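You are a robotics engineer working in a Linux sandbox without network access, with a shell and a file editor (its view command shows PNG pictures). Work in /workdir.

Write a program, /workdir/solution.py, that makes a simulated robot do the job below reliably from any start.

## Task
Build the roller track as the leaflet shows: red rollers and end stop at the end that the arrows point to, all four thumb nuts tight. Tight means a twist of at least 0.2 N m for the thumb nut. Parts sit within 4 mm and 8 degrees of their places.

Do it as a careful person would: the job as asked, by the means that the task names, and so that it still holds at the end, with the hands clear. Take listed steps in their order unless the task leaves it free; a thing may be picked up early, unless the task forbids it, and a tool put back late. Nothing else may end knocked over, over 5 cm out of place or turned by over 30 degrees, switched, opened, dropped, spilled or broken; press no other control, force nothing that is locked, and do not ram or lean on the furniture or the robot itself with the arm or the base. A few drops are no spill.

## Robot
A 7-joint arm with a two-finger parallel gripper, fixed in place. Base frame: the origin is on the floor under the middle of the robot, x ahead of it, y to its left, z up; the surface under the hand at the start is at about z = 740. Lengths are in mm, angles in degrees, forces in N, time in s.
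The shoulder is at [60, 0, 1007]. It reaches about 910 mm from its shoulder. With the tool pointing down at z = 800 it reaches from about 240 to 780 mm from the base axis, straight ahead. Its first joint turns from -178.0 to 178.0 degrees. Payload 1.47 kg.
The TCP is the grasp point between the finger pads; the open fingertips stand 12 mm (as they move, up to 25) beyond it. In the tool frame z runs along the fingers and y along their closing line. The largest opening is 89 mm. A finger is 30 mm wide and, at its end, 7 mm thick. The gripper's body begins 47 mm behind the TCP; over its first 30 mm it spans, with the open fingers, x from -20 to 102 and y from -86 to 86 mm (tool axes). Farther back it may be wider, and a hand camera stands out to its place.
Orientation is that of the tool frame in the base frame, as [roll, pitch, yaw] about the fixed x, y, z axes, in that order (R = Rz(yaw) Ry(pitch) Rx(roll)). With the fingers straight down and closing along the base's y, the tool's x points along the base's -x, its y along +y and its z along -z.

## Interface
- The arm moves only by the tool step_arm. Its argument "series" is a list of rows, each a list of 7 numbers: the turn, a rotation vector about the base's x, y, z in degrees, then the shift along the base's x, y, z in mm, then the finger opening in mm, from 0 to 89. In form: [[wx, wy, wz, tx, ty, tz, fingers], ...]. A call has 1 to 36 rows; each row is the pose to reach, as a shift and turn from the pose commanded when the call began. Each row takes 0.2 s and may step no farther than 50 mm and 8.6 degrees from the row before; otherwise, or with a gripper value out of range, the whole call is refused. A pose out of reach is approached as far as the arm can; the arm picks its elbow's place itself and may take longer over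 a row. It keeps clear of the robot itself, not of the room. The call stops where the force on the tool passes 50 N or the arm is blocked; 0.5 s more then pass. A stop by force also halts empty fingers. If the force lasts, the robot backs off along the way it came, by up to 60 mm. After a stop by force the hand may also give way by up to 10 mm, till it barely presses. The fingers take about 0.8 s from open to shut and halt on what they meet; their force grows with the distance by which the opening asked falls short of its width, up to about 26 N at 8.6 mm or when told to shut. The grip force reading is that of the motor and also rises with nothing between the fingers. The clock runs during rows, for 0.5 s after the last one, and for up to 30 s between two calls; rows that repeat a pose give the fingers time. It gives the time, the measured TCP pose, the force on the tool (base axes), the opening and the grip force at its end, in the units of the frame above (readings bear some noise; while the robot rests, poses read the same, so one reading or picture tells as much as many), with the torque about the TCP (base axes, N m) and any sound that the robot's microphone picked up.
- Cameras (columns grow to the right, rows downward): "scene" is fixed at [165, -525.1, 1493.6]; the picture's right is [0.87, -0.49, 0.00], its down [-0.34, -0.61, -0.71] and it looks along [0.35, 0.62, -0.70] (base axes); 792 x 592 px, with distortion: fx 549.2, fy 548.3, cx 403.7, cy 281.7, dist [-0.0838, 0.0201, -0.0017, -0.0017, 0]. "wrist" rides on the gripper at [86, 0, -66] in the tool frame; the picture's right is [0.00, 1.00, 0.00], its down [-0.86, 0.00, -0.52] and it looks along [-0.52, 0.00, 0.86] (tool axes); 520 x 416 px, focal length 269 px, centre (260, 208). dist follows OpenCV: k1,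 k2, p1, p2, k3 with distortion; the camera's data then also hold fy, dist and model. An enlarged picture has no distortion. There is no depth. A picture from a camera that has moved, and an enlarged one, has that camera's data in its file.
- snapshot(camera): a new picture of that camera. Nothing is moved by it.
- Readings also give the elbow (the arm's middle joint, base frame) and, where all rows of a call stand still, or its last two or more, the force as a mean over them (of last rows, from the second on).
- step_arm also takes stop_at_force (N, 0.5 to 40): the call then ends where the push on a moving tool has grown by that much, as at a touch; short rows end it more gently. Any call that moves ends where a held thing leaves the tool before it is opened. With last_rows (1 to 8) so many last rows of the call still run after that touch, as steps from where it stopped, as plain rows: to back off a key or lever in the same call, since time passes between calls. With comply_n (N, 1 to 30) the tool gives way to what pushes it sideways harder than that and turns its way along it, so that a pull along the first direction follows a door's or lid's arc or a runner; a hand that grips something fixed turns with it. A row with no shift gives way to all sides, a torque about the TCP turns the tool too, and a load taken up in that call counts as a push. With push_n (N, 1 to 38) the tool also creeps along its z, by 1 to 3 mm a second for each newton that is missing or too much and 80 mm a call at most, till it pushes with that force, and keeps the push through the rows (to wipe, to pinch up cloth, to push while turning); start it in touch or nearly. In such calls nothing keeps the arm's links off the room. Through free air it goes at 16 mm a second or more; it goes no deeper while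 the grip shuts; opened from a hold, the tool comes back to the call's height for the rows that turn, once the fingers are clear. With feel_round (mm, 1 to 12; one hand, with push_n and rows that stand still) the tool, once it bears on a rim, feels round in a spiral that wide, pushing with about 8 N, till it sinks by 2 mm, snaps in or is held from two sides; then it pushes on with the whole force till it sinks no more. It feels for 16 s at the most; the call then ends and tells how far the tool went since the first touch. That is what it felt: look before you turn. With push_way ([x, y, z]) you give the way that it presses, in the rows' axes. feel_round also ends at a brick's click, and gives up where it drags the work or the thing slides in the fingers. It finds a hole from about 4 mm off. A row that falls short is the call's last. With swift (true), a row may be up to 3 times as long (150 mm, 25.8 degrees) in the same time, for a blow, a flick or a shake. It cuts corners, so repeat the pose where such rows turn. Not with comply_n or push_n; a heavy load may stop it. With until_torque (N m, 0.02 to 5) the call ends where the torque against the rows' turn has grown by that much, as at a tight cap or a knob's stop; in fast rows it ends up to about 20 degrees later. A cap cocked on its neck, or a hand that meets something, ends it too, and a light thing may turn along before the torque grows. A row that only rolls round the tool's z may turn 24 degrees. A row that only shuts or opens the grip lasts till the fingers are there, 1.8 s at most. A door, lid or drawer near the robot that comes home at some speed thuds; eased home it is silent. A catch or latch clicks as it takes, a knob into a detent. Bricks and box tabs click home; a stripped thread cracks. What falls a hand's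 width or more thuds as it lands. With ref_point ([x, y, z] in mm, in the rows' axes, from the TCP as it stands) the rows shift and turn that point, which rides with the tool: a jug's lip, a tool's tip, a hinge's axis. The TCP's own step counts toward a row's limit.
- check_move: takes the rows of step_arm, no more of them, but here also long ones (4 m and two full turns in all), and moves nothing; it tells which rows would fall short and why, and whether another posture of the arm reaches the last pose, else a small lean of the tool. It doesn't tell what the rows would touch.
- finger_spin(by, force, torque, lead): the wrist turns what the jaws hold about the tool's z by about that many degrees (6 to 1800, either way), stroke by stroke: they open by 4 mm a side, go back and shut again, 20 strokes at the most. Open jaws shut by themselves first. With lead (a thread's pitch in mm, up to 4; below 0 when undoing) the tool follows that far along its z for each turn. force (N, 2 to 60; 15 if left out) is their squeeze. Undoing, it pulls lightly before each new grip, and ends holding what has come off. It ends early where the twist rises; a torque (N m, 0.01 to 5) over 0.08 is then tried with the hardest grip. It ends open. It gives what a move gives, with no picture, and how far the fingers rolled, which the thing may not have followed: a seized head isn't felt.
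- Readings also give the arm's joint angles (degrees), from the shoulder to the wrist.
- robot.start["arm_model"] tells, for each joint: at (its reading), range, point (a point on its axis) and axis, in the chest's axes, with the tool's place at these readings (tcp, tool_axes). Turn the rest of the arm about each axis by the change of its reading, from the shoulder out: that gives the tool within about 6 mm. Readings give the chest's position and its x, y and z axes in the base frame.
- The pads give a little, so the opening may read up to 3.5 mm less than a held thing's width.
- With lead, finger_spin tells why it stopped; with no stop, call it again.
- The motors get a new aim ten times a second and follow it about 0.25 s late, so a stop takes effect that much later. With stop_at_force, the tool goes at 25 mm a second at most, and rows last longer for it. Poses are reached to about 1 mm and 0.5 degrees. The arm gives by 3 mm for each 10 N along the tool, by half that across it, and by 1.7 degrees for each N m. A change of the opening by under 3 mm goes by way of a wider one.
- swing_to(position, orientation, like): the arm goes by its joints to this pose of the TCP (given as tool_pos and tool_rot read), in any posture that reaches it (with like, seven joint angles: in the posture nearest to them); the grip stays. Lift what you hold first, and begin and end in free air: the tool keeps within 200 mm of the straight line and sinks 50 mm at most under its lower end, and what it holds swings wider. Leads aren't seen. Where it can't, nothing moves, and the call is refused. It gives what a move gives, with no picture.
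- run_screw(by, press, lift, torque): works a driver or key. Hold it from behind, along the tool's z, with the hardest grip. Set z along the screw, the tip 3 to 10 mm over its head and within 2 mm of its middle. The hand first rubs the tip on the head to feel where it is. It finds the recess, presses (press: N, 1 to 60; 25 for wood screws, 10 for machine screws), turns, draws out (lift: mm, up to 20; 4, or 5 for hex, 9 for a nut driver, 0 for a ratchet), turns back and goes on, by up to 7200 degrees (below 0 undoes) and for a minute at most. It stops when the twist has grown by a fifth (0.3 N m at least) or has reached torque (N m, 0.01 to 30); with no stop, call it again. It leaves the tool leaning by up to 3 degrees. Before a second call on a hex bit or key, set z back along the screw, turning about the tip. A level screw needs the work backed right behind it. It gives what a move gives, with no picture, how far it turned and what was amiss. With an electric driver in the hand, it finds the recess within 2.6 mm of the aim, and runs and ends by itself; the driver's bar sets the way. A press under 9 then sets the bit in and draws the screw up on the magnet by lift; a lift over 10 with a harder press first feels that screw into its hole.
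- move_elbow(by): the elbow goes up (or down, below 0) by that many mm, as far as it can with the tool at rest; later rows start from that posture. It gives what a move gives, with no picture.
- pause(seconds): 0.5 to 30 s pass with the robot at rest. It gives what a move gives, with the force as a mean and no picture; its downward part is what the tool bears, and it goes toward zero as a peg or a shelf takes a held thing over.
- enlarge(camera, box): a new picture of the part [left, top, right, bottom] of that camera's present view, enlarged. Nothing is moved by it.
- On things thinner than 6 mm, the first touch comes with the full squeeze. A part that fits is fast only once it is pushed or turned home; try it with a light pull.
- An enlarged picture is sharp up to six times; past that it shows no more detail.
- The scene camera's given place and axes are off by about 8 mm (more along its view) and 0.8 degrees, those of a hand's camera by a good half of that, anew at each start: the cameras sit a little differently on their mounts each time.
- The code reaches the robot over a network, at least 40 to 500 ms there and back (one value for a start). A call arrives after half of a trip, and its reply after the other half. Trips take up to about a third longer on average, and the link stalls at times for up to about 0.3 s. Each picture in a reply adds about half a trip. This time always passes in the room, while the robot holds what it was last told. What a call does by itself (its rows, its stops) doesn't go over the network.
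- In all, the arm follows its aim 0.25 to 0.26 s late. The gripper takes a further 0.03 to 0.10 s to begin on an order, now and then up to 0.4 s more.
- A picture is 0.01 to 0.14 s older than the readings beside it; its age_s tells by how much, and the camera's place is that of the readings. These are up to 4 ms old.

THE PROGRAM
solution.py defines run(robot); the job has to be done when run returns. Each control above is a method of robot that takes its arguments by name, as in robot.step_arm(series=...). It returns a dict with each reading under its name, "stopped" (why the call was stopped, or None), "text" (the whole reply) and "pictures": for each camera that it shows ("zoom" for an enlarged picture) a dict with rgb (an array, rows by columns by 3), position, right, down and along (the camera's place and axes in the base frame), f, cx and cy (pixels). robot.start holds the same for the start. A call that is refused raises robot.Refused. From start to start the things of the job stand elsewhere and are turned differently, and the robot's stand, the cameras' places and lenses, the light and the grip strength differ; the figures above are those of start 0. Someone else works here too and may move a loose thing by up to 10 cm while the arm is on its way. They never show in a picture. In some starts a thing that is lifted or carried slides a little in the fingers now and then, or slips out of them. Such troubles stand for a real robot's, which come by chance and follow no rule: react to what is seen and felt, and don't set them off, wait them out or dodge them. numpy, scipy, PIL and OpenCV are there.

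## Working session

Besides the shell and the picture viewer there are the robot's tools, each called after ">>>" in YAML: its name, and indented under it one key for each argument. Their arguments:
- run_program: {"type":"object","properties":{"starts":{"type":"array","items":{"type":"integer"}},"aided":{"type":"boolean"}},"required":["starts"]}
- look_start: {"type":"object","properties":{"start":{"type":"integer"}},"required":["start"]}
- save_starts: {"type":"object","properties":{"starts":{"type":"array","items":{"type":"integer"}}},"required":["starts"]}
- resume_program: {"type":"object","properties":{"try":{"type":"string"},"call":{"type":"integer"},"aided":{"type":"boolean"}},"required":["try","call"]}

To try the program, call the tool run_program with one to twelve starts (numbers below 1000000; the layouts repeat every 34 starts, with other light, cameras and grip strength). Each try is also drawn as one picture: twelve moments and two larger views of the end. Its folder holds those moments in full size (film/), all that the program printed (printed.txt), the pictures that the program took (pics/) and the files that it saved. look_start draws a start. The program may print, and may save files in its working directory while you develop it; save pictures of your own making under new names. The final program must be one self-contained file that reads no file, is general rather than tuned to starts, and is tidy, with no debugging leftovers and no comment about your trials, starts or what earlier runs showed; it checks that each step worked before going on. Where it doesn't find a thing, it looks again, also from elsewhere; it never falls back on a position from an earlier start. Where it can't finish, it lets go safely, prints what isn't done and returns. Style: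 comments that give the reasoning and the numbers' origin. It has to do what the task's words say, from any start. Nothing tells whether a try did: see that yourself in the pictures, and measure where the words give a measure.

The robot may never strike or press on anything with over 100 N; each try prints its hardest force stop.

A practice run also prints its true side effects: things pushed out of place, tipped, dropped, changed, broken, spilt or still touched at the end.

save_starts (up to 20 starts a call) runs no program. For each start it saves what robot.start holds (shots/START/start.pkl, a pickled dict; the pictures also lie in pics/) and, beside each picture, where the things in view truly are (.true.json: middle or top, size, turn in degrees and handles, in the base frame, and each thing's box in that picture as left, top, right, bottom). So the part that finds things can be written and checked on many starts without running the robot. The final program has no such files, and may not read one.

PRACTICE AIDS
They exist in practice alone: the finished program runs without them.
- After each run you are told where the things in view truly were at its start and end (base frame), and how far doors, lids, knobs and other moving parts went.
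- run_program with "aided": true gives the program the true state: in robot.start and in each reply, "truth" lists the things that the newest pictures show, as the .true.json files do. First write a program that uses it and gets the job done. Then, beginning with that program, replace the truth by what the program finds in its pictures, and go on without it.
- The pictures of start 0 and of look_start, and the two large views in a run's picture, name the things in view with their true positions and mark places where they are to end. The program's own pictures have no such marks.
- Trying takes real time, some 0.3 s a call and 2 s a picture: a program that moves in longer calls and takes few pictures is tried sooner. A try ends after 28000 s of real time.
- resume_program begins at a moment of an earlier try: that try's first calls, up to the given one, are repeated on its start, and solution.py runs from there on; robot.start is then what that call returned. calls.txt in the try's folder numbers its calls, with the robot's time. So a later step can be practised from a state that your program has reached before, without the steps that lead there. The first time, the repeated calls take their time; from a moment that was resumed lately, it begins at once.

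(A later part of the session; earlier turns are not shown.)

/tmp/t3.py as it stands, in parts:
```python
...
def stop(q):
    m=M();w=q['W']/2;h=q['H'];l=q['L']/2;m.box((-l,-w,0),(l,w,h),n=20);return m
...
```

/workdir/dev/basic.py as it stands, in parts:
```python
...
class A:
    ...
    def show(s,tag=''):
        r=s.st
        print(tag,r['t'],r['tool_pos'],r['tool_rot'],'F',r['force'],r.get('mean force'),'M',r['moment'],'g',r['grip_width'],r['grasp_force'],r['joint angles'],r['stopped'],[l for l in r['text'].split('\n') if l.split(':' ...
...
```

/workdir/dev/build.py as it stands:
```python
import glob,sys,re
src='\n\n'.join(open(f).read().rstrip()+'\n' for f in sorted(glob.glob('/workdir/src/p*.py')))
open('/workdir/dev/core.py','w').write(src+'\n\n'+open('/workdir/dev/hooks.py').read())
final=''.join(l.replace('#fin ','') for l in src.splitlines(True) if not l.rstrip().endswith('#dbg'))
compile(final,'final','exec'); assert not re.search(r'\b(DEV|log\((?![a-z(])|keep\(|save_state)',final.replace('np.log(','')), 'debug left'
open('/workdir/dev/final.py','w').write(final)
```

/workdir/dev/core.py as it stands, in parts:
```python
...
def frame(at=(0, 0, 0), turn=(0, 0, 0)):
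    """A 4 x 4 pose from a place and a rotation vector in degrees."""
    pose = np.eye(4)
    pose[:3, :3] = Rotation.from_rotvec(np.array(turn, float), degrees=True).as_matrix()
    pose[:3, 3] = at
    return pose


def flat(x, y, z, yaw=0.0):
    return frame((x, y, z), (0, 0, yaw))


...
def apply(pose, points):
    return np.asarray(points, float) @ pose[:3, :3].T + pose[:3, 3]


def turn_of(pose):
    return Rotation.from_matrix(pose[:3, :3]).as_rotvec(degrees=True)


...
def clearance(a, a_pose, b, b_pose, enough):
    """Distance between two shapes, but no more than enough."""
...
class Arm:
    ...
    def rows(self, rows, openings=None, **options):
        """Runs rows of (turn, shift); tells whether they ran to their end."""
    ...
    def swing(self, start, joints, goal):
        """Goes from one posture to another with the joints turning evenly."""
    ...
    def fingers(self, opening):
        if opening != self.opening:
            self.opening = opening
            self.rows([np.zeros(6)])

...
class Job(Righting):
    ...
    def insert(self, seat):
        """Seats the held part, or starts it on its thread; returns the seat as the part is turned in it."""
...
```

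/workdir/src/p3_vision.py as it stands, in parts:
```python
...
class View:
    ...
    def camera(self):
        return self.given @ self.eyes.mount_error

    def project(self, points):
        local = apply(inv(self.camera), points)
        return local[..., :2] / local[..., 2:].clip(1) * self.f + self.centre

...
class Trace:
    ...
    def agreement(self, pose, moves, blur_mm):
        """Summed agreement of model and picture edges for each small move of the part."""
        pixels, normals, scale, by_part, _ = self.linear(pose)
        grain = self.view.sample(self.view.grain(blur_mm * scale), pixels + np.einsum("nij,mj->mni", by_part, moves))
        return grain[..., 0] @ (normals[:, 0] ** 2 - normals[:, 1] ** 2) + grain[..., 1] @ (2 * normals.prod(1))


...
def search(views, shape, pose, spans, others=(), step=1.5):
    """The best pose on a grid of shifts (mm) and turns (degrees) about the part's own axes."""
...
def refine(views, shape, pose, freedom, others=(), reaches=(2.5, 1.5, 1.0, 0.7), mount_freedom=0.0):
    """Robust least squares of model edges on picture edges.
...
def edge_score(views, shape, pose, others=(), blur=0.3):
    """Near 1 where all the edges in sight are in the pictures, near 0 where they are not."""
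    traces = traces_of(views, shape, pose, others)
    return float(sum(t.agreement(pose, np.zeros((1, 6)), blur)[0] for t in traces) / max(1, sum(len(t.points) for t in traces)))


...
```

```bash
cd /workdir && sleep 500; cat /tmp/ex028.txt /tmp/ex030.txt | cut -c1-200; pgrep -f exam_all | wc -l
```

```text
ok 028_start170:56 notched rail 12488 e0.67 c1.00 tilt 90 err [-0.3  1.   0.2 -0.6 90. ] 21s
ok 028_start170:68 tray sensor 1107 e0.63 c1.00 tilt 91 err [-0.1  0.4  0.4 -1.  90. ] 11s
ok 028_start170:103 notched rail 9935 e0.61 c0.96 tilt 90 err [-0.2  0.5  0.1  0.  90. ] 21s
ok 028_start171:52 notched rail 12943 e0.78 c1.00 tilt 90 err [-0.4 -0.1 -0.4  0.7 90. ] 20s
ok 028_start171:89 notched rail 9284 e0.79 c0.97 tilt 0 err [-0.4 -0.5 -0.1  0.6  0. ] 19s
ok 028_start171:117 notched rail 8699 e0.66 c0.91 tilt 91 err [ 0.2 -0.3 -0.6  0.7 90. ] 21s
ok 028_start171:143 notched rail 9998 e0.66 c0.96 tilt 89 err [-0.1  0.8 -0.4 -0.1 90. ] 21s
ok 028_start172:71 notched rail 10295 e0.82 c0.95 tilt 15 err [ 1.   0.8 -0.4  0.3 14. ] 21s
ok 028_start172:292 guide bar 8223 e0.80 c0.99 tilt 4 err [ 0.2  0.7 -0.9  0.4  5. ] 23s
nan 028_start172:401 thumb nut 1681 e0.78 c0.97 tilt 17 err [nan nan nan nan] 14s
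nan 028_start172:436 thumb nut 1114 e0.82 c1.00 tilt 0 err [nan nan nan nan] 11s
ok 028_start172:547 tray sensor 1092 e0.70 c1.00 tilt 90 err [ 0.7  0.4  0.1 -0.4 90. ] 10s
ok 028_start172:596 tray sensor 1375 e0.80 c0.92 tilt 0 err [ 0.7  0.8 -0.3 20.4  0. ] 12s
ok 028_start173:79 notched rail 12365 e0.57 c0.97 tilt 91 err [ 0.  -0.6 -0.2 -0.3 90. ] 22s
ok 028_start173:114 notched rail 5025 e0.80 c0.83 tilt 91 err [-0.6 -0.5 -0.5 -0.3 90. ] 17s
ok 028_start173:142 notched rail 7995 e0.77 c0.87 tilt 89 err [-0.5 -0.3 -0.1 -0.2 90. ] 19s
ok 028_start173:213 notched rail 3274 e0.80 c0.75 tilt 91 err [-0.1 -0.1 -0.5 -0.2 90. ] 15s
ok 028_start174:70 notched rail 8695 e0.81 c0.94 tilt 7 err [0.5 0.1 0.4 0.  7. ] 21s
ok 028_start174:298 guide bar 4485 e0.86 c1.00 tilt 1 err [ 0.2  0.3 -0.1  0.3  0. ] 16s
nan 028_start174:397 thumb nut 1272 e0.81 c1.00 tilt 1 err [nan nan nan nan] 14s
ok 028_start174:514 end stop 1997 e0.85 c0.97 tilt 0 err [ 0.4  0.1 -0.4  0.2  0. ] 17s
ok 028_start175:71 notched rail 9446 e0.57 c0.92 tilt 91 err [-0.5  0.5 -0.3 -0.6 90. ] 23s
ok 028_start175:106 notched rail 9450 e0.83 c1.00 tilt 90 err [-0.   0.3 -0.4 -0.6 90. ] 21s
ok 028_start175:134 notched rail 7310 e0.83 c0.95 tilt 0 err [-0.7 -0.   0.1 -0.5  0. ] 17s
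ok 028_start175:347 guide bar 4492 e0.84 c1.00 tilt 1 err [-0.  -0.1 -0.7 -0.2  0. ] 15s
nan 028_start175:406 thumb nut 1524 e0.86 c1.00 tilt 3 err [nan nan nan nan] 15s
nan 028_start175:509 thumb nut 980 e0.81 c1.00 tilt 1 err [nan nan nan nan] 10s
ok 028_start175:633 tray sensor 464 e0.69 c0.75 tilt 179 err [ -0.5   0.3  -0.1  30.8 180. ] 6s
rejected 028_start175:645 tray sensor 943 e0.31 c0.68 tilt 131 err [ -80.3 -736.3    3.    13.2  180. ] 12s
ok 028_start176:53 notched rail 6335 e0.80 c0.92 tilt 0 err [ 0.1 -0.1 -0.1  0.6  0. ] 18s
ok 028_start176:294 guide bar 4909 e0.84 c1.00 tilt 90 err [ 0.2 -0.7  0.5 -0.2 90. ] 17s
ok 028_start176:330 guide bar 4601 e0.86 c1.00 tilt 0 err [-0.1  0.   0.6  0.2  0. ] 13s
ok 028_start176:360 guide bar 5075 e0.83 c1.00 tilt 17 err [ 0.2 -0.3 -0.6  0.4 17. ] 14s
nan 028_start176:439 thumb nut 1040 e0.63 c0.89 tilt 68 err [nan nan nan nan] 16s
nan 028_start176:513 thumb nut 1024 e0.81 c1.00 tilt 1 err [nan nan nan nan] 10s
rejected 028_start176:627 tray sensor 936 e0.31 c0.54 tilt 133 err [ -92.4 -639.9  -33.2   29.2  136. ] 9s
ok 028_start177:53 notched rail 10850 e0.66 c0.95 tilt 90 err [ 0.6 -0.2 -0.4 -0.2 90. ] 17s
ok 028_start177:88 notched rail 7587 e0.62 c0.92 tilt 90 err [ 0.2  0.6 -0.5  0.  90. ] 17s
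ok 028_start177:142 notched rail 7023 e0.78 c0.96 tilt 0 err [ 0.5  0.7 -0.4  0.2  0. ] 18s
ok 028_start177:161 notched rail 7397 e0.77 c0.97 tilt 0 err [ 0.7  0.6 -0.4  0.2  0. ] 12s
ok 028_start177:204 notched rail 10458 e0.74 c1.00 tilt 0 err [ 0.4  0.5 -0.2  0.2  0. ] 14s
ok 028_start177:223 notched rail 11451 e0.72 c0.97 tilt 0 err [ 0.6  0.7 -0.6  0.2  0. ] 14s
ok 028_start177:443 guide bar 4660 e0.84 c1.00 tilt 91 err [ 0.1 -0.4 -0.3 -0.4 90. ] 11s
ok 028_start177:479 guide bar 4412 e0.84 c0.99 tilt 0 err [ 0.5  0.1 -0.2 -0.4  0. ] 11s
nan 028_start177:529 thumb nut 1123 e0.54 c0.91 tilt 118 err [nan nan nan nan] 12s
nan 028_start177:565 thumb nut 1158 e0.82 c1.00 tilt 0 err [nan nan nan nan] 7s
ok 028_start177:677 sensor bridge 4871 e0.84 c1.00 tilt 0 err [-0.2  0.9 -0.4 -0.4  0. ] 15s
ok 030_start170:55 notched rail 12348 e0.70 c1.00 tilt 91 err [-1.   0.4  0.7 -0.3 90. ] 20s
ok 030_start170:67 tray sensor 1124 e0.65 c0.97 tilt 91 err [-0.3  0.3  0.5 -0.6 90. ] 12s
ok 030_start170:104 notched rail 9037 e0.76 c0.98 tilt 0 err [-0.5  1.1  0.1 -0.   0. ] 19s
ok 030_start170:315 guide bar 4463 e0.83 c1.00 tilt 90 err [-0.2  0.8 -0.2 -0.2 90. ] 18s
ok 030_start170:364 guide bar 4498 e0.87 c1.00 tilt 2 err [-0.3  0.6 -0.1 -0.   0. ] 16s
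nan 030_start170:503 thumb nut 818 e0.82 c0.97 tilt 55 err [nan nan nan nan] 16s
nan 030_start170:557 thumb nut 1108 e0.80 c1.00 tilt 1 err [nan nan nan nan] 11s
ok 030_start170:631 tray sensor 1378 e0.77 c0.92 tilt 0 err [-0.5 -0.1 -0.1 -8.3  0. ] 11s
ok 030_start170:680 end stop 1664 e0.83 c0.91 tilt 1 err [-0.6  1.   0.  -0.   0. ] 21s
ok 030_start171:52 notched rail 21117 e0.80 c0.98 tilt 0 err [-0.5 -0.  -0.1  0.7  0. ] 49s
ok 030_start171:292 notched rail 20810 e0.79 c0.98 tilt 0 err [-0.3 -0.1 -0.2  0.7  0. ] 42s
ok 030_start171:304 notched rail 21255 e0.79 c0.98 tilt 0 err [-0.4 -0.2 -0.   0.7  0. ] 46s
ok 030_start171:316 notched rail 16819 e0.57 c0.88 tilt 0 err [-0.1  0.5 -0.1  0.3  0. ] 45s
ok 030_start171:328 notched rail 19044 e0.79 c0.99 tilt 0 err [-0.6 -0.3 -0.1  0.7  0. ] 47s
ok 030_start171:386 notched rail 18222 e0.75 c0.99 tilt 0 err [-0.3  0.3 -0.   0.7  0. ] 41s
ok 030_start171:404 notched rail 20372 e0.79 c0.99 tilt 0 err [-0.7 -0.4 -0.2  0.8  0. ] 44s
ok 030_start173:61 notched rail 9609 e0.65 c0.98 tilt 1 err [ 0.1  0.2  0.1 -0.2  0. ] 18s
ok 030_start173:102 notched rail 12115 e0.58 c0.97 tilt 91 err [-0.   0.  -0.1  0.3 90. ] 22s
ok 030_start173:139 notched rail 13093 e0.71 c0.97 tilt 0 err [-0.1  0.2 -0.3 -0.3  0. ] 22s
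ok 030_start173:350 guide bar 4285 e0.84 c1.00 tilt 2 err [-0.4 -0.2 -0.7  0.4  0. ] 14s
nan 030_start173:472 thumb nut 777 e0.67 c0.94 tilt 179 err [nan nan nan nan] 13s
nan 030_start173:527 thumb nut 1156 e0.78 c1.00 tilt 1 err [nan nan nan nan] 10s
ok 030_start173:595 tray sensor 1463 e0.66 c0.99 tilt 50 err [-0.1 -0.7  0.4 -8.3 49. ] 16s
ok 030_start173:631 tray sensor 1336 e0.75 c0.92 tilt 1 err [-0.3 -0.6  0.1  9.3  0. ] 13s
ok 030_start175:71 notched rail 7456 e0.75 c0.95 tilt 179 err [  0.1   0.8  -0.2   0.2 180. ] 18s
ok 030_start175:106 notched rail 7824 e0.74 c0.96 tilt 180 err [ -0.1   0.8  -0.2  -0.  180. ] 19s
ok 030_start175:313 notched rail 9661 e0.82 c1.00 tilt 91 err [-0.4  0.5 -0.3 -0.5 90. ] 16s
ok 030_start175:341 notched rail 7649 e0.85 c0.96 tilt 0 err [ 0.1  0.1 -0.  -0.5  0. ] 13s
ok 030_start175:562 guide bar 4314 e0.82 c1.00 tilt 90 err [-0.6 -0.4 -0.3 -0.8 90. ] 10s
ok 030_start175:598 guide bar 4350 e0.85 c0.99 tilt 1 err [-0.3  0.7 -0.5 -0.4  0. ] 12s
nan 030_start175:648 thumb nut 1659 e0.84 c1.00 tilt 13 err [nan nan nan nan] 10s
nan 030_start175:684 thumb nut 1005 e0.80 c1.00 tilt 0 err [nan nan nan nan] 7s
ok 030_start175:814 tray sensor 895 e0.67 c0.74 tilt 137 err [ -0.6  -0.    0.  -26.2 136. ] 8s
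ok 030_start175:885 tray sensor 1004 e0.63 c1.00 tilt 90 err [ 0.2  0.7  0.1 -0.4 90. ] 6s
ok 030_start175:913 tray sensor 1298 e0.76 c0.92 tilt 1 err [-0.2  0.3 -0.1  1.4  0. ] 8s
ok 030_start176:70 notched rail 8736 e0.70 c0.94 tilt 89 err [ 0.2 -0.3  0.2  0.2 90. ] 13s
ok 030_start176:107 notched rail 7482 e0.83 c0.96 tilt 0 err [-0.4  0.   0.2  0.2  0. ] 12s
ok 030_start176:319 guide bar 5529 e0.85 c1.00 tilt 92 err [ 0.2 -0.8  0.5  0.2 92. ] 14s
ok 030_start176:394 guide bar 4596 e0.87 c1.00 tilt 2 err [0.4 0.4 0.1 0.3 0. ] 12s
nan 030_start176:484 thumb nut 1171 e0.61 c1.00 tilt 88 err [nan nan nan nan] 10s
nan 030_start176:619 thumb nut 950 e0.65 c0.96 tilt 91 err [nan nan nan nan] 9s
nan 030_start176:646 thumb nut 974 e0.77 c1.00 tilt 1 err [nan nan nan nan] 9s
ok 030_start176:737 tray sensor 1000 e0.67 c0.96 tilt 91 err [ 0.4 -0.2  0.3  0.5 90. ] 8s
ok 030_start176:775 tray sensor 1309 e0.79 c0.92 tilt 0 err [ 0.3  0.3  0.2 45.   0. ] 8s
ok 030_start176:822 end stop 1601 e0.86 c0.90 tilt 0 err [ 0.5 -0.3  0.2 -0.   0. ] 18s
3
```

```bash
cd /workdir && cp -r src src_v4 && python3 dev/build.py && cp dev/final.py dev/final_v4.py && python3 - <<'E'
import ast,glob
for f in sorted(glob.glob('src/p*.py')):
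    s=open(f).read(); t=ast.parse(s)
    miss=[]
    for n in t.body:
        if isinstance(n,(ast.FunctionDef,ast.ClassDef)) and not ast.get_docstring(n): miss.append(n.name)
        if isinstance(n,ast.ClassDef):
            miss+=[n.name+'.'+m.name for m in n.body if isinstance(m,ast.FunctionDef) and not ast.get_docstring(m) and m.name!='__init__']
    print(f,miss)
    print('  long:',[(i+1,len(l)) for i,l in enumerate(s.splitlines()) if len(l)>120 and not l.endswith('#dbg')])
E
python3 - <<'E'
import json,glob,pickle
for d in sorted(glob.glob('/workdir/shots/*'),key=lambda d:int(d.split('/')[-1])):
    s=pickle.load(open(d+'/start.pkl','rb'))
    fs=glob.glob(d+'/pics/*scene*.true.json')
    j=json.load(open(fs[0]))
    th=j if isinstance(j,list) else j.get('things')
    b=[t for t in th if t['name']=='track base']
    print(d.split('/')[-1], s['chest position'], b and (b[0].get('centre'),b[0].get('size')))
E
```

```text
src/p1_geom.py ['flat', 'inv', 'apply', 'turn_of', 'yaw_of', 'tilt_of', 'raised', 'Kinematics', 'Kinematics.forward', 'Kinematics.posture']
  long: [(114, 129)]
src/p2_shapes.py ['Shape.line', 'Shape.outline', 'Shape.ring', 'Shape.rod', 'Shape.block', 'Shape.finish', 'grid', 'disc', 'make_base', 'make_studs', 'make_arrows', 'make_rail', 'make_bar', 'make_roller', 'make_nut', 'make_sensor', 'make_stop', 'make_bridge']
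  long: [(51, 126)]
src/p3_vision.py ['View.camera', 'View.project', 'View.sample', 'moved', 'Eyes']
  long: [(34, 121), (87, 125), (99, 125), (141, 123), (247, 128), (262, 131), (330, 131), (390, 126), (405, 126), (424, 128)]
src/p4_arm.py ['Arm', 'Arm.pose', 'Arm.width', 'Arm.arrived', 'Arm.fingers', 'Arm.drawn_in']
  long: [(57, 127), (68, 128)]
src/p5_bench.py ['Part', 'Bench.track', 'Bench.placed', 'Bench.things', 'Bench.missing', 'Bench.spurned', 'Bench.lowest', 'Bench.swing_room', 'Bench.rise', 'Bench.overview']
  long: [(48, 132), (71, 122), (136, 125), (201, 132), (210, 125), (237, 125), (242, 129), (251, 130), (285, 126)]
src/p6_right.py ['cells_under']
  long: [(46, 136), (126, 123), (179, 121), (193, 131), (216, 130)]
src/p7_job.py ['Job', 'Job.holding', 'Job.lift', 'Job.find_again', 'Job.stand_clear', 'Job.tighten', 'Job.studs_in_reach', 'Job.on_track', 'Job.recover', 'run']
  long: [(64, 135), (67, 128), (260, 121), (405, 121), (412, 131), (528, 126)]
0 [0.0, -0.0, 1007.1] ([612.0, 96.0, 772.0], [340.0, 150.0, 65.0])
1 [0.0, -0.0, 1007.0] ([708.0, -7.0, 772.0], [340.0, 150.0, 65.0])
2 [-0.1, -0.1, 1007.1] ([676.0, 18.0, 772.0], [340.0, 150.0, 65.0])
3 [0.0, 0.1, 1007.2] ([649.0, 136.0, 772.0], [340.0, 150.0, 65.0])
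4 [-0.1, -0.0, 1007.0] ([674.0, -41.0, 772.0], [340.0, 150.0, 65.0])
5 [-0.1, 0.1, 1007.1] ([611.0, -66.0, 772.0], [340.0, 150.0, 65.0])
6 [-0.1, -0.1, 1007.0] ([602.0, -65.0, 772.0], [340.0, 150.0, 65.0])
7 [0.0, 0.0, 1007.1] ([573.0, -24.0, 772.0], [340.0, 150.0, 65.0])
8 [-0.0, -0.2, 1007.0] ([610.0, 106.0, 772.0], [340.0, 150.0, 65.0])
9 [-0.0, 0.1, 1007.2] ([522.0, -113.0, 772.0], [340.0, 150.0, 65.0])
10 [0.0, 0.0, 1007.1] ([650.0, -50.0, 772.0], [340.0, 150.0, 65.0])
11 [0.0, 0.1, 1007.0] ([714.0, -42.0, 772.0], [340.0, 150.0, 65.0])
12 [0.1, -0.0, 1007.0] ([731.0, 16.0, 772.0], [340.0, 150.0, 65.0])
13 [0.1, 0.1, 1007.0] ([678.0, 50.0, 772.0], [340.0, 150.0, 65.0])
14 [-0.2, 0.0, 1007.1] ([589.0, -87.0, 772.0], [340.0, 150.0, 65.0])
15 [-0.1, -0.1, 1006.8] ([653.0, -28.0, 772.0], [340.0, 150.0, 65.0])
16 [0.0, -0.1, 1007.1] ([600.0, -79.0, 772.0], [340.0, 150.0, 65.0])
17 [0.1, -0.0, 1007.0] ([618.0, -31.0, 772.0], [340.0, 150.0, 65.0])
18 [-0.1, 0.0, 1007.0] ([614.0, 33.0, 772.0], [340.0, 150.0, 65.0])
19 [-0.1, 0.1, 1007.0] ([548.0, 51.0, 772.0], [340.0, 150.0, 65.0])
```

```bash
cd /workdir && cat /tmp/ex028.txt /tmp/ex030.txt | grep -v "^ok\|^nan" | cut -c1-260; cat /tmp/ex028.txt /tmp/ex030.txt | cut -d' ' -f1 | sort | uniq -c; pgrep -f exam_all | wc -l; cat dev/replay.py; cat dev/sol_slip.py
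```

```text
rejected 028_start175:645 tray sensor 943 e0.31 c0.68 tilt 131 err [ -80.3 -736.3    3.    13.2  180. ] 12s
rejected 028_start176:627 tray sensor 936 e0.31 c0.54 tilt 133 err [ -92.4 -639.9  -33.2   29.2  136. ] 9s
     25 nan
     82 ok
      2 rejected
3
# replay.py FILE RUN : runs FILE against the recorded replies of RUN until they run out or differ
import sys,runpy,pickle,os,tempfile
g=runpy.run_path(sys.argv[1]); c=[]
with open('/workdir/runs/%s/calls.pkl'%sys.argv[2],'rb') as f:
    while True:
        try: c.append(pickle.load(f))
        except Exception: break
class R:
    start=c[0][2]; i=0
    class Refused(Exception): pass
    def __getattr__(s,name):
        def call(**k):
            R.i+=1
            if R.i>=len(c) or c[R.i][0]!=name: print('replay ends at',R.i,'of',len(c),name); os.system('tail -5 dev.log; ls'); os._exit(0)
            return c[R.i][2]
        return call
os.chdir(tempfile.mkdtemp()); g['run'](R())
import sys
sys.path.insert(0, '/workdir/dev')
import core, traceback, zlib
from core import *
DEV['quick'] = True; DEV['cap'] = 1000
_init, _swing = Bench.__init__, Arm.swing
def init(self, robot):
    _init(self, robot); DEV['job'] = self
def swing(self, start, joints, goal):
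    job = DEV['job']; plan = DEV['plan']; k = len(job.mounted)
    if not job.held or k not in plan or sys._getframe(2).f_code.co_name != 'offer':
        return _swing(self, start, joints, goal)
    f, tilt = plan.pop(k)
    poses = self.kinematics.way(start, joints, 3.5)
    n = max(1, int(round(f * (len(poses) - 1))))
    if n > 12: self.swing_ok = _swing(self, start, start + (joints - start) * (n - 4) / (len(poses) - 1), poses[n - 4]); poses = poses[n - 4:]; n = 4
    seq = poses[1:n + 1] + (poses[n + 1:] + [poses[-1]] * 3)[:3]
    rows = [np.r_[turn_of(p @ inv(self.aim)), p[:3, 3] - self.aim[:3, 3]] for p in seq]
    log('INJECT', job.held.shape.name, f, poses[n][:3, 3], 'in base', apply(inv(job.base), poses[n][:3, 3]), DEV['n'])
    w = float(job.width + 5)
    self.reading = self.robot.step_arm(series=np.c_[rows, [0] * (n - 1) + [w] * 4].tolist(), swift=True)
    self.aim = self.pose
    self.rows([np.zeros(6)], [0]); self.aim = self.pose
    return False
Bench.__init__, Arm.swing = init, swing
def run(robot):
    rng = np.random.default_rng(zlib.crc32(np.asarray(robot.start['pictures']['scene']['rgb'])[::50, ::50].tobytes()))
    ks = [rng.integers(0, 2), rng.integers(10, 12), rng.integers(12, 16), rng.integers(16, 19)]
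    DEV['plan'] = {int(k): (rng.uniform(0.25, 1.0), 0) for k in ks}
    rec = Recorder(robot); log('plan', DEV['plan'])
    try:
        core.run(rec)
    except Exception as e:
        log(traceback.format_exc()); print('crashed', traceback.format_exc()[-600:])
```

```bash
cd /workdir && cat > dev/edit.py <<'E'
import ast,glob
class F:
    def __init__(s,n): s.p=glob.glob('/workdir/src/p%d*.py'%n)[0]; s.t=open(s.p).read()
    def sub(s,a,b):
        assert s.t.count(a)==1,(s.t.count(a),a); s.t=s.t.replace(a,b)
    def before(s,a,comment):
        """comment lines before the (unique) line that starts with a"""
        L=s.t.split('\n'); i=[k for k,l in enumerate(L) if l.lstrip().startswith(a)]
        assert len(i)==1,(len(i),a); i=i[0]; pad=L[i][:len(L[i])-len(L[i].lstrip())]
        L[i:i]=[pad+'# '+c for c in comment.split('\n')]; s.t='\n'.join(L)
    def doc(s,name,text):
        body=ast.parse(s.t).body
        for part in name.split('.'):
            n=[x for x in body if getattr(x,'name',None)==part][0]; body=n.body
        L=s.t.split('\n'); pad=' '*n.body[0].col_offset
        lines=text.split('\n')
        new=[pad+'"""'+text+'"""'] if len(lines)==1 else [pad+'"""'+lines[0]]+[(pad+l if l else '') for l in lines[1:]]+[pad+'"""']
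        if ast.get_docstring(n): L[n.body[0].lineno-1:n.body[0].end_lineno]=new
        else: L[n.lineno:n.lineno]=new+([''] if isinstance(n,ast.ClassDef) else [])
        s.t='\n'.join(L)
    def save(s): ast.parse(s.t); open(s.p,'w').write(s.t)
E
cat > /tmp/t1.py <<'E'
import sys; sys.path.insert(0,'/workdir/dev')
from edit import F
f=F(1)
f.t='''"""Builds the roller track of the leaflet.

The order is the leaflet's: two notched rails onto the base's studs; eight rollers into the notches,
the two red ones at the end that the arrows point to; two guide bars; four thumb nuts; then the bridge
with its sensor, and the end stop at the arrows' end.

All seeing is done with the hand camera. Colour finds a part roughly, and a model of its edges then
places it to about 0.5 mm. A held part is measured in one picture with the track, lowered till it
bears, let go and looked at again. After any trouble the hand lets go and looks the table over anew;
a part that has fallen is taken as it lies and stood upright first.

Lengths are in mm, angles in degrees, forces in N and torques in N m. A pose is a 4 x 4 matrix, in the
robot's frame unless said otherwise; "base" always means the track's base plate.
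"""
'''+f.t
f.sub('def frame(at=','# ---- Poses and the arm\'s geometry\n\n\ndef frame(at=')
f.doc('flat','A level pose.')
f.doc('turn_of',"The pose's rotation vector.")
f.doc('tilt_of',"The angle between the pose's z and the vertical.")
f.sub('DOWN = frame(turn=(180, 0, 0))\nMOUNT = frame((86.3, 0, -66.35), (0, -31.15, 0)) @ frame(turn=(0, 0, 90))',
'''DOWN = frame(turn=(180, 0, 0))  # the tool with its fingers straight down
# The hand camera in the tool's frame, from the robot's data: it looks inward, at the fingers.
CAMERA_PITCH = 31.15
MOUNT = frame((86.3, 0, -66.35), (0, -CAMERA_PITCH, 0)) @ frame(turn=(0, 0, 90))''')
f.doc('Kinematics',"The robot's own model of its arm: tells what is in reach, and where a swing passes.")
f.doc('Kinematics.forward',"The tool's pose, and each joint's axis and a point on it.")
f.doc('Kinematics.posture',"""Joint angles for a tool pose with the elbow up, or None if there are none.

Stretch is the least bend of the elbow: near full stretch the arm falls short of its aim. The
third joint stays at zero, which makes the answer unique, and each joint keeps 12 degrees
from its stops. The solver weighs a radian as 200 mm, about the hand's length.""")
f.sub('''    camera = flat(*point, yaw) @ frame(turn=(0, slant - 31.15, 0)) @ DOWN @ frame(turn=turn_of(MOUNT)) @ frame((0, 0, -distance))
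    return camera @ inv(MOUNT)''','''    tool = flat(*point, yaw) @ frame(turn=(0, slant - CAMERA_PITCH, 0)) @ DOWN
    return tool @ frame(turn=turn_of(MOUNT)) @ frame((0, 0, -distance)) @ inv(MOUNT)''')
f.save()

f=F(2)
f.t='# ---- Models of the parts and of the hand\n\n\n'+f.t
f.doc('Shape.line','Adds a straight edge.')
f.doc('Shape.outline','Adds the edges of a level rectangle.')
f.doc('Shape.ring',"Adds a round edge about one of the part's axes.")
f.doc('Shape.rod',"Adds a cylinder along one of the part's axes, with its two side lines.")
f.doc('Shape.block','Adds a box, with those of its edges that show.')
f.doc('Shape.finish','Works out the points that stand for the surface, by piece and in all.')
f.sub('''            self.pieces.append(np.vstack([rim + centre for centre in np.linspace(a, b, int(np.linalg.norm(b - a) / 14) + 3)]))''',
'''            centres = np.linspace(a, b, int(np.linalg.norm(b - a) / 14) + 3)
            self.pieces.append(np.vstack([rim + centre for centre in centres]))''')
f.doc('grid','All points with these coordinates.')
f.doc('disc','Points on a level circle.')
f.sub('''STUD_X, STUD_Y, STUD_TOP = 68.0, 47.0, 65.0
PLATE_TOP, RAIL_TOP, BAR_TOP = 10.0, 40.0, 56.0
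NOTCH_PITCH, AXLE_HEIGHT, PEG_X = 34.0, 31.0, 148.0''','''# The kit's sizes, measured on its parts. Edges are rounded, so they show a few tenths of a mm inside
# the round figures. Each part's origin is in the middle of its underside (a roller's on its axis),
# and x runs along it; the base's x is the way that the arrows point.
STUD_X, STUD_Y, STUD_TOP = 68.0, 47.0, 65.0
PLATE_TOP, RAIL_TOP, BAR_TOP = 10.0, 40.0, 56.0  # over the table, when mounted
NOTCH_PITCH, AXLE_HEIGHT, PEG_X = 34.0, 31.0, 148.0''')
f.doc('make_base','The plate with its two arrows and four studs.')
f.doc('make_studs','The studs alone, for a hand that may come down close to the plate.')
f.doc('make_arrows','The arrows alone, whose yellow is not to be taken for a part.')
f.doc('make_rail','A comb with eight notches, 10 mm wide, and two holes for the studs.')
f.doc('make_bar','A bar with two holes for the studs, and a peg at each end for the bridge and the stop.')
f.doc('make_roller','A drum with an axle that stands out at both ends.')
f.doc('make_nut','A knurled head on a collar, bored for an M8 stud.')
f.doc('make_sensor',"A body on a plug that goes into the bridge's bore.")
f.doc('make_stop',"A block with two holes for the bars' pegs.")
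f.doc('make_bridge',"A deck with a bore for the sensor, on two legs with holes for the bars' pegs.")
f.doc('fingertip',"How far the fingertips stand beyond the TCP: 12 to 25 mm by the robot's data, as the links swing.")
f.doc('hand_boxes',"Finger (30 x 7 mm by the robot's data), its rib and its links, for each side, in the tool frame.")
f.save()

f=F(3)
f.t='# ---- Seeing\n\n'+f.t
f.sub('''}


# A part that lies''','''}
# A part that lies''')
f.sub('MOUNT_SPREAD = np','# The hand camera may sit off its given place by about 4 mm, more along its view, and 0.5 degrees.\nMOUNT_SPREAD = np')
f.doc('View.camera',"The camera's true pose.")
f.doc('View.project','The pixels at which points show.')
f.doc('View.sample',"An image's values at these pixels; zero outside it.")
f.sub('''        self.given[:3, :3] = Rotation.from_matrix(np.c_[picture["right"], picture["down"], picture["along"]]).as_matrix()''',
'''        axes = np.c_[picture["right"], picture["down"], picture["along"]]
        self.given[:3, :3] = Rotation.from_matrix(axes).as_matrix()''')
f.before('margin = 1.0 if self.eyes.calibrated','Till the mount\'s error is known, the fingers may show some mm beside their model.')
f.before('ratio = (self.rgb + 8)','Eight grey levels are added so that grain gives no tint to black.')
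f.sub('''            hit = np.any([np.all([(tone > low) & (tone < high) for tone, (low, high) in zip(self.cache["tones"], ranges)], 0)
                          for ranges in COLOURS[colour]], 0)''','''            tones = self.cache["tones"]
            hit = np.any([np.all([(tone > low) & (tone < high) for tone, (low, high) in zip(tones, ranges)], 0)
                          for ranges in COLOURS[colour]], 0)''')
f.sub('''                    cv2.fillConvexPoly(outline, cv2.convexHull(self.project(apply(pose, piece)).round().astype(np.int32)), 1)''',
'''                    pixels = self.project(apply(pose, piece)).round().astype(np.int32)
                    cv2.fillConvexPoly(outline, cv2.convexHull(pixels), 1)''')
f.before('faint = (0.07','A step of under about a tenth of the brightness is grain or shading.')
f.sub('''        return steps[best + 2] + 0.5 * (before - after) / np.minimum(before - 2 * at + after, -1e-6), score[rows, best] > 0''',
'''        # A parabola through the peak places the edge between the pixels.
        between = 0.5 * (before - after) / np.minimum(before - 2 * at + after, -1e-6)
        return steps[best + 2] + between, score[rows, best] > 0''')
f.doc('moved',"The pose shifted and turned by six numbers, about its own axes.")
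f.before('turn_step = np.degrees','A step of turn moves the farthest edge about as far as a step of shift.')
f.sub('''    return float(sum(t.agreement(pose, np.zeros((1, 6)), blur)[0] for t in traces) / max(1, sum(len(t.points) for t in traces)))''',
'''    total = sum(t.agreement(pose, np.zeros((1, 6)), blur)[0] for t in traces)
    return float(total / max(1, sum(len(t.points) for t in traces)))''')
f.doc('evidence','As edge_score, but summed above the 0.3 of a chance fit: of two good fits, the fuller one wins.')
f.sub('''    return edge_score(views, shape, pose, others), float((colours[seen] > 0).sum() / max(1, seen.sum())), float(seen.any(0).mean())''',
'''    coloured = float((colours[seen] > 0).sum() / max(1, seen.sum()))
    return edge_score(views, shape, pose, others), coloured, float(seen.any(0).mean())''')
f.sub('        low[0], high[0] = -36, 36\n','        low[0], high[0] = -36, 36  # the drum without its axle\n')
f.sub('        yaws = np.arange(-126, -53, 3)\n','        yaws = np.arange(-126, -53, 3)  # it faces the robot, to be read\n')
f.before('inner, outer = outside','The colour counts for the part inside its outline, and against it in a band round that.')
f.before('solid[likely] = (votes','One view that sees past a point outweighs two that see the colour, which may lie behind it.')
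f.sub('''    weights[likely] = votes.sum(0).clip(0) ** 2 * np.exp(-2 * (np.linalg.norm((points[likely] - spot)[:, :2], axis=1) / half) ** 2)''',
'''    away = np.linalg.norm((points[likely] - spot)[:, :2], axis=1) / half
    weights[likely] = votes.sum(0).clip(0) ** 2 * np.exp(-2 * away ** 2)''')
f.sub('''        leaning = [search(views, shape, level @ slope @ roll, (0, 7, 7, 0, 2, 2) if long else (7, 7, 7, 0, 6, 6), others, 2.5)
                   for roll in rolls]''','''        spans = (0, 7, 7, 0, 2, 2) if long else (7, 7, 7, 0, 6, 6)
        leaning = [search(views, shape, level @ slope @ roll, spans, others, 2.5) for roll in rolls]''')
f.sub('''        support = min([apply(pose, shape.hull)[:, 2].min() - floor] + [clearance(shape, pose, *other, 5) for other in others])''',
'''        height = apply(pose, shape.hull)[:, 2].min() - floor
        support = min([height] + [clearance(shape, pose, *other, 5) for other in others])''')
f.sub('''        pose = max((refine(views, shape, pose @ flat(i * NOTCH_PITCH, 0, 0), freedom, others) for i in range(-3, 4)), key=merit)''',
'''        shifted = [pose @ flat(i * NOTCH_PITCH, 0, 0) for i in range(-3, 4)]
        pose = max((refine(views, shape, start, freedom, others) for start in shifted), key=merit)''')
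f.before('barbs = grid','Points on the arrowheads, beside the shafts.')
f.doc('Eyes',"What all pictures of the hand camera share: its error on the mount, and the light.")
f.save()

f=F(4)
f.t='# ---- Moving\n\n\n'+f.t
f.doc('Arm',"The robot's controls, in terms of tool poses.")
f.sub('''        # Rows count from the commanded pose. The arm lands about 0.5 mm beside it, anew with each
        # move, so''','''        # Rows count from the commanded pose. The arm lands up to 1 mm beside it, anew with each
        # move, so''')
f.doc('Arm.pose',"The tool's measured pose.")
f.doc('Arm.width',"The measured opening.")
f.doc('Arm.arrived',"Whether the last call ran to its end; if not, the next one counts from where the tool stands.")
f.doc('Arm.move',"A straight move, in rows of at most this many mm; a call takes 36 rows of under 8.6 degrees.")
f.doc('Arm.roll',"Turns the tool about its own axis, clockwise as seen from above; such rows may turn 24 degrees.")
f.doc('Arm.drawn_in',"The pose, shifted level toward the shoulder.")
f.sub('''        return self.rows([np.r_[self.aim[:3, 2] * by, 0, 0, -sink] * share for share in shares], [opening] * (count + 1) + [0])''',
'''        whole = np.r_[self.aim[:3, 2] * by, 0, 0, -sink]
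        return self.rows([whole * share for share in shares], [opening] * (count + 1) + [0])''')
f.sub('''            self.reading = self.robot.swing_to(position=goal[:3, 3].tolist(), orientation=angles.tolist(), like=joints.tolist())''',
'''            self.reading = self.robot.swing_to(position=goal[:3, 3].tolist(), orientation=angles.tolist(),
                                               like=joints.tolist())''')
f.save()
E
python3 /tmp/t1.py && echo ok; grep -n "MOUNT\b" src/*.py | head
```

```text
ok
src/p1_geom.py:79:MOUNT = frame((86.3, 0, -66.35), (0, -CAMERA_PITCH, 0)) @ frame(turn=(0, 0, 90))
src/p1_geom.py:146:    return tool @ frame(turn=turn_of(MOUNT)) @ frame((0, 0, -distance)) @ inv(MOUNT)
src/p3_vision.py:38:        self.tool = self.given @ inv(MOUNT)
```

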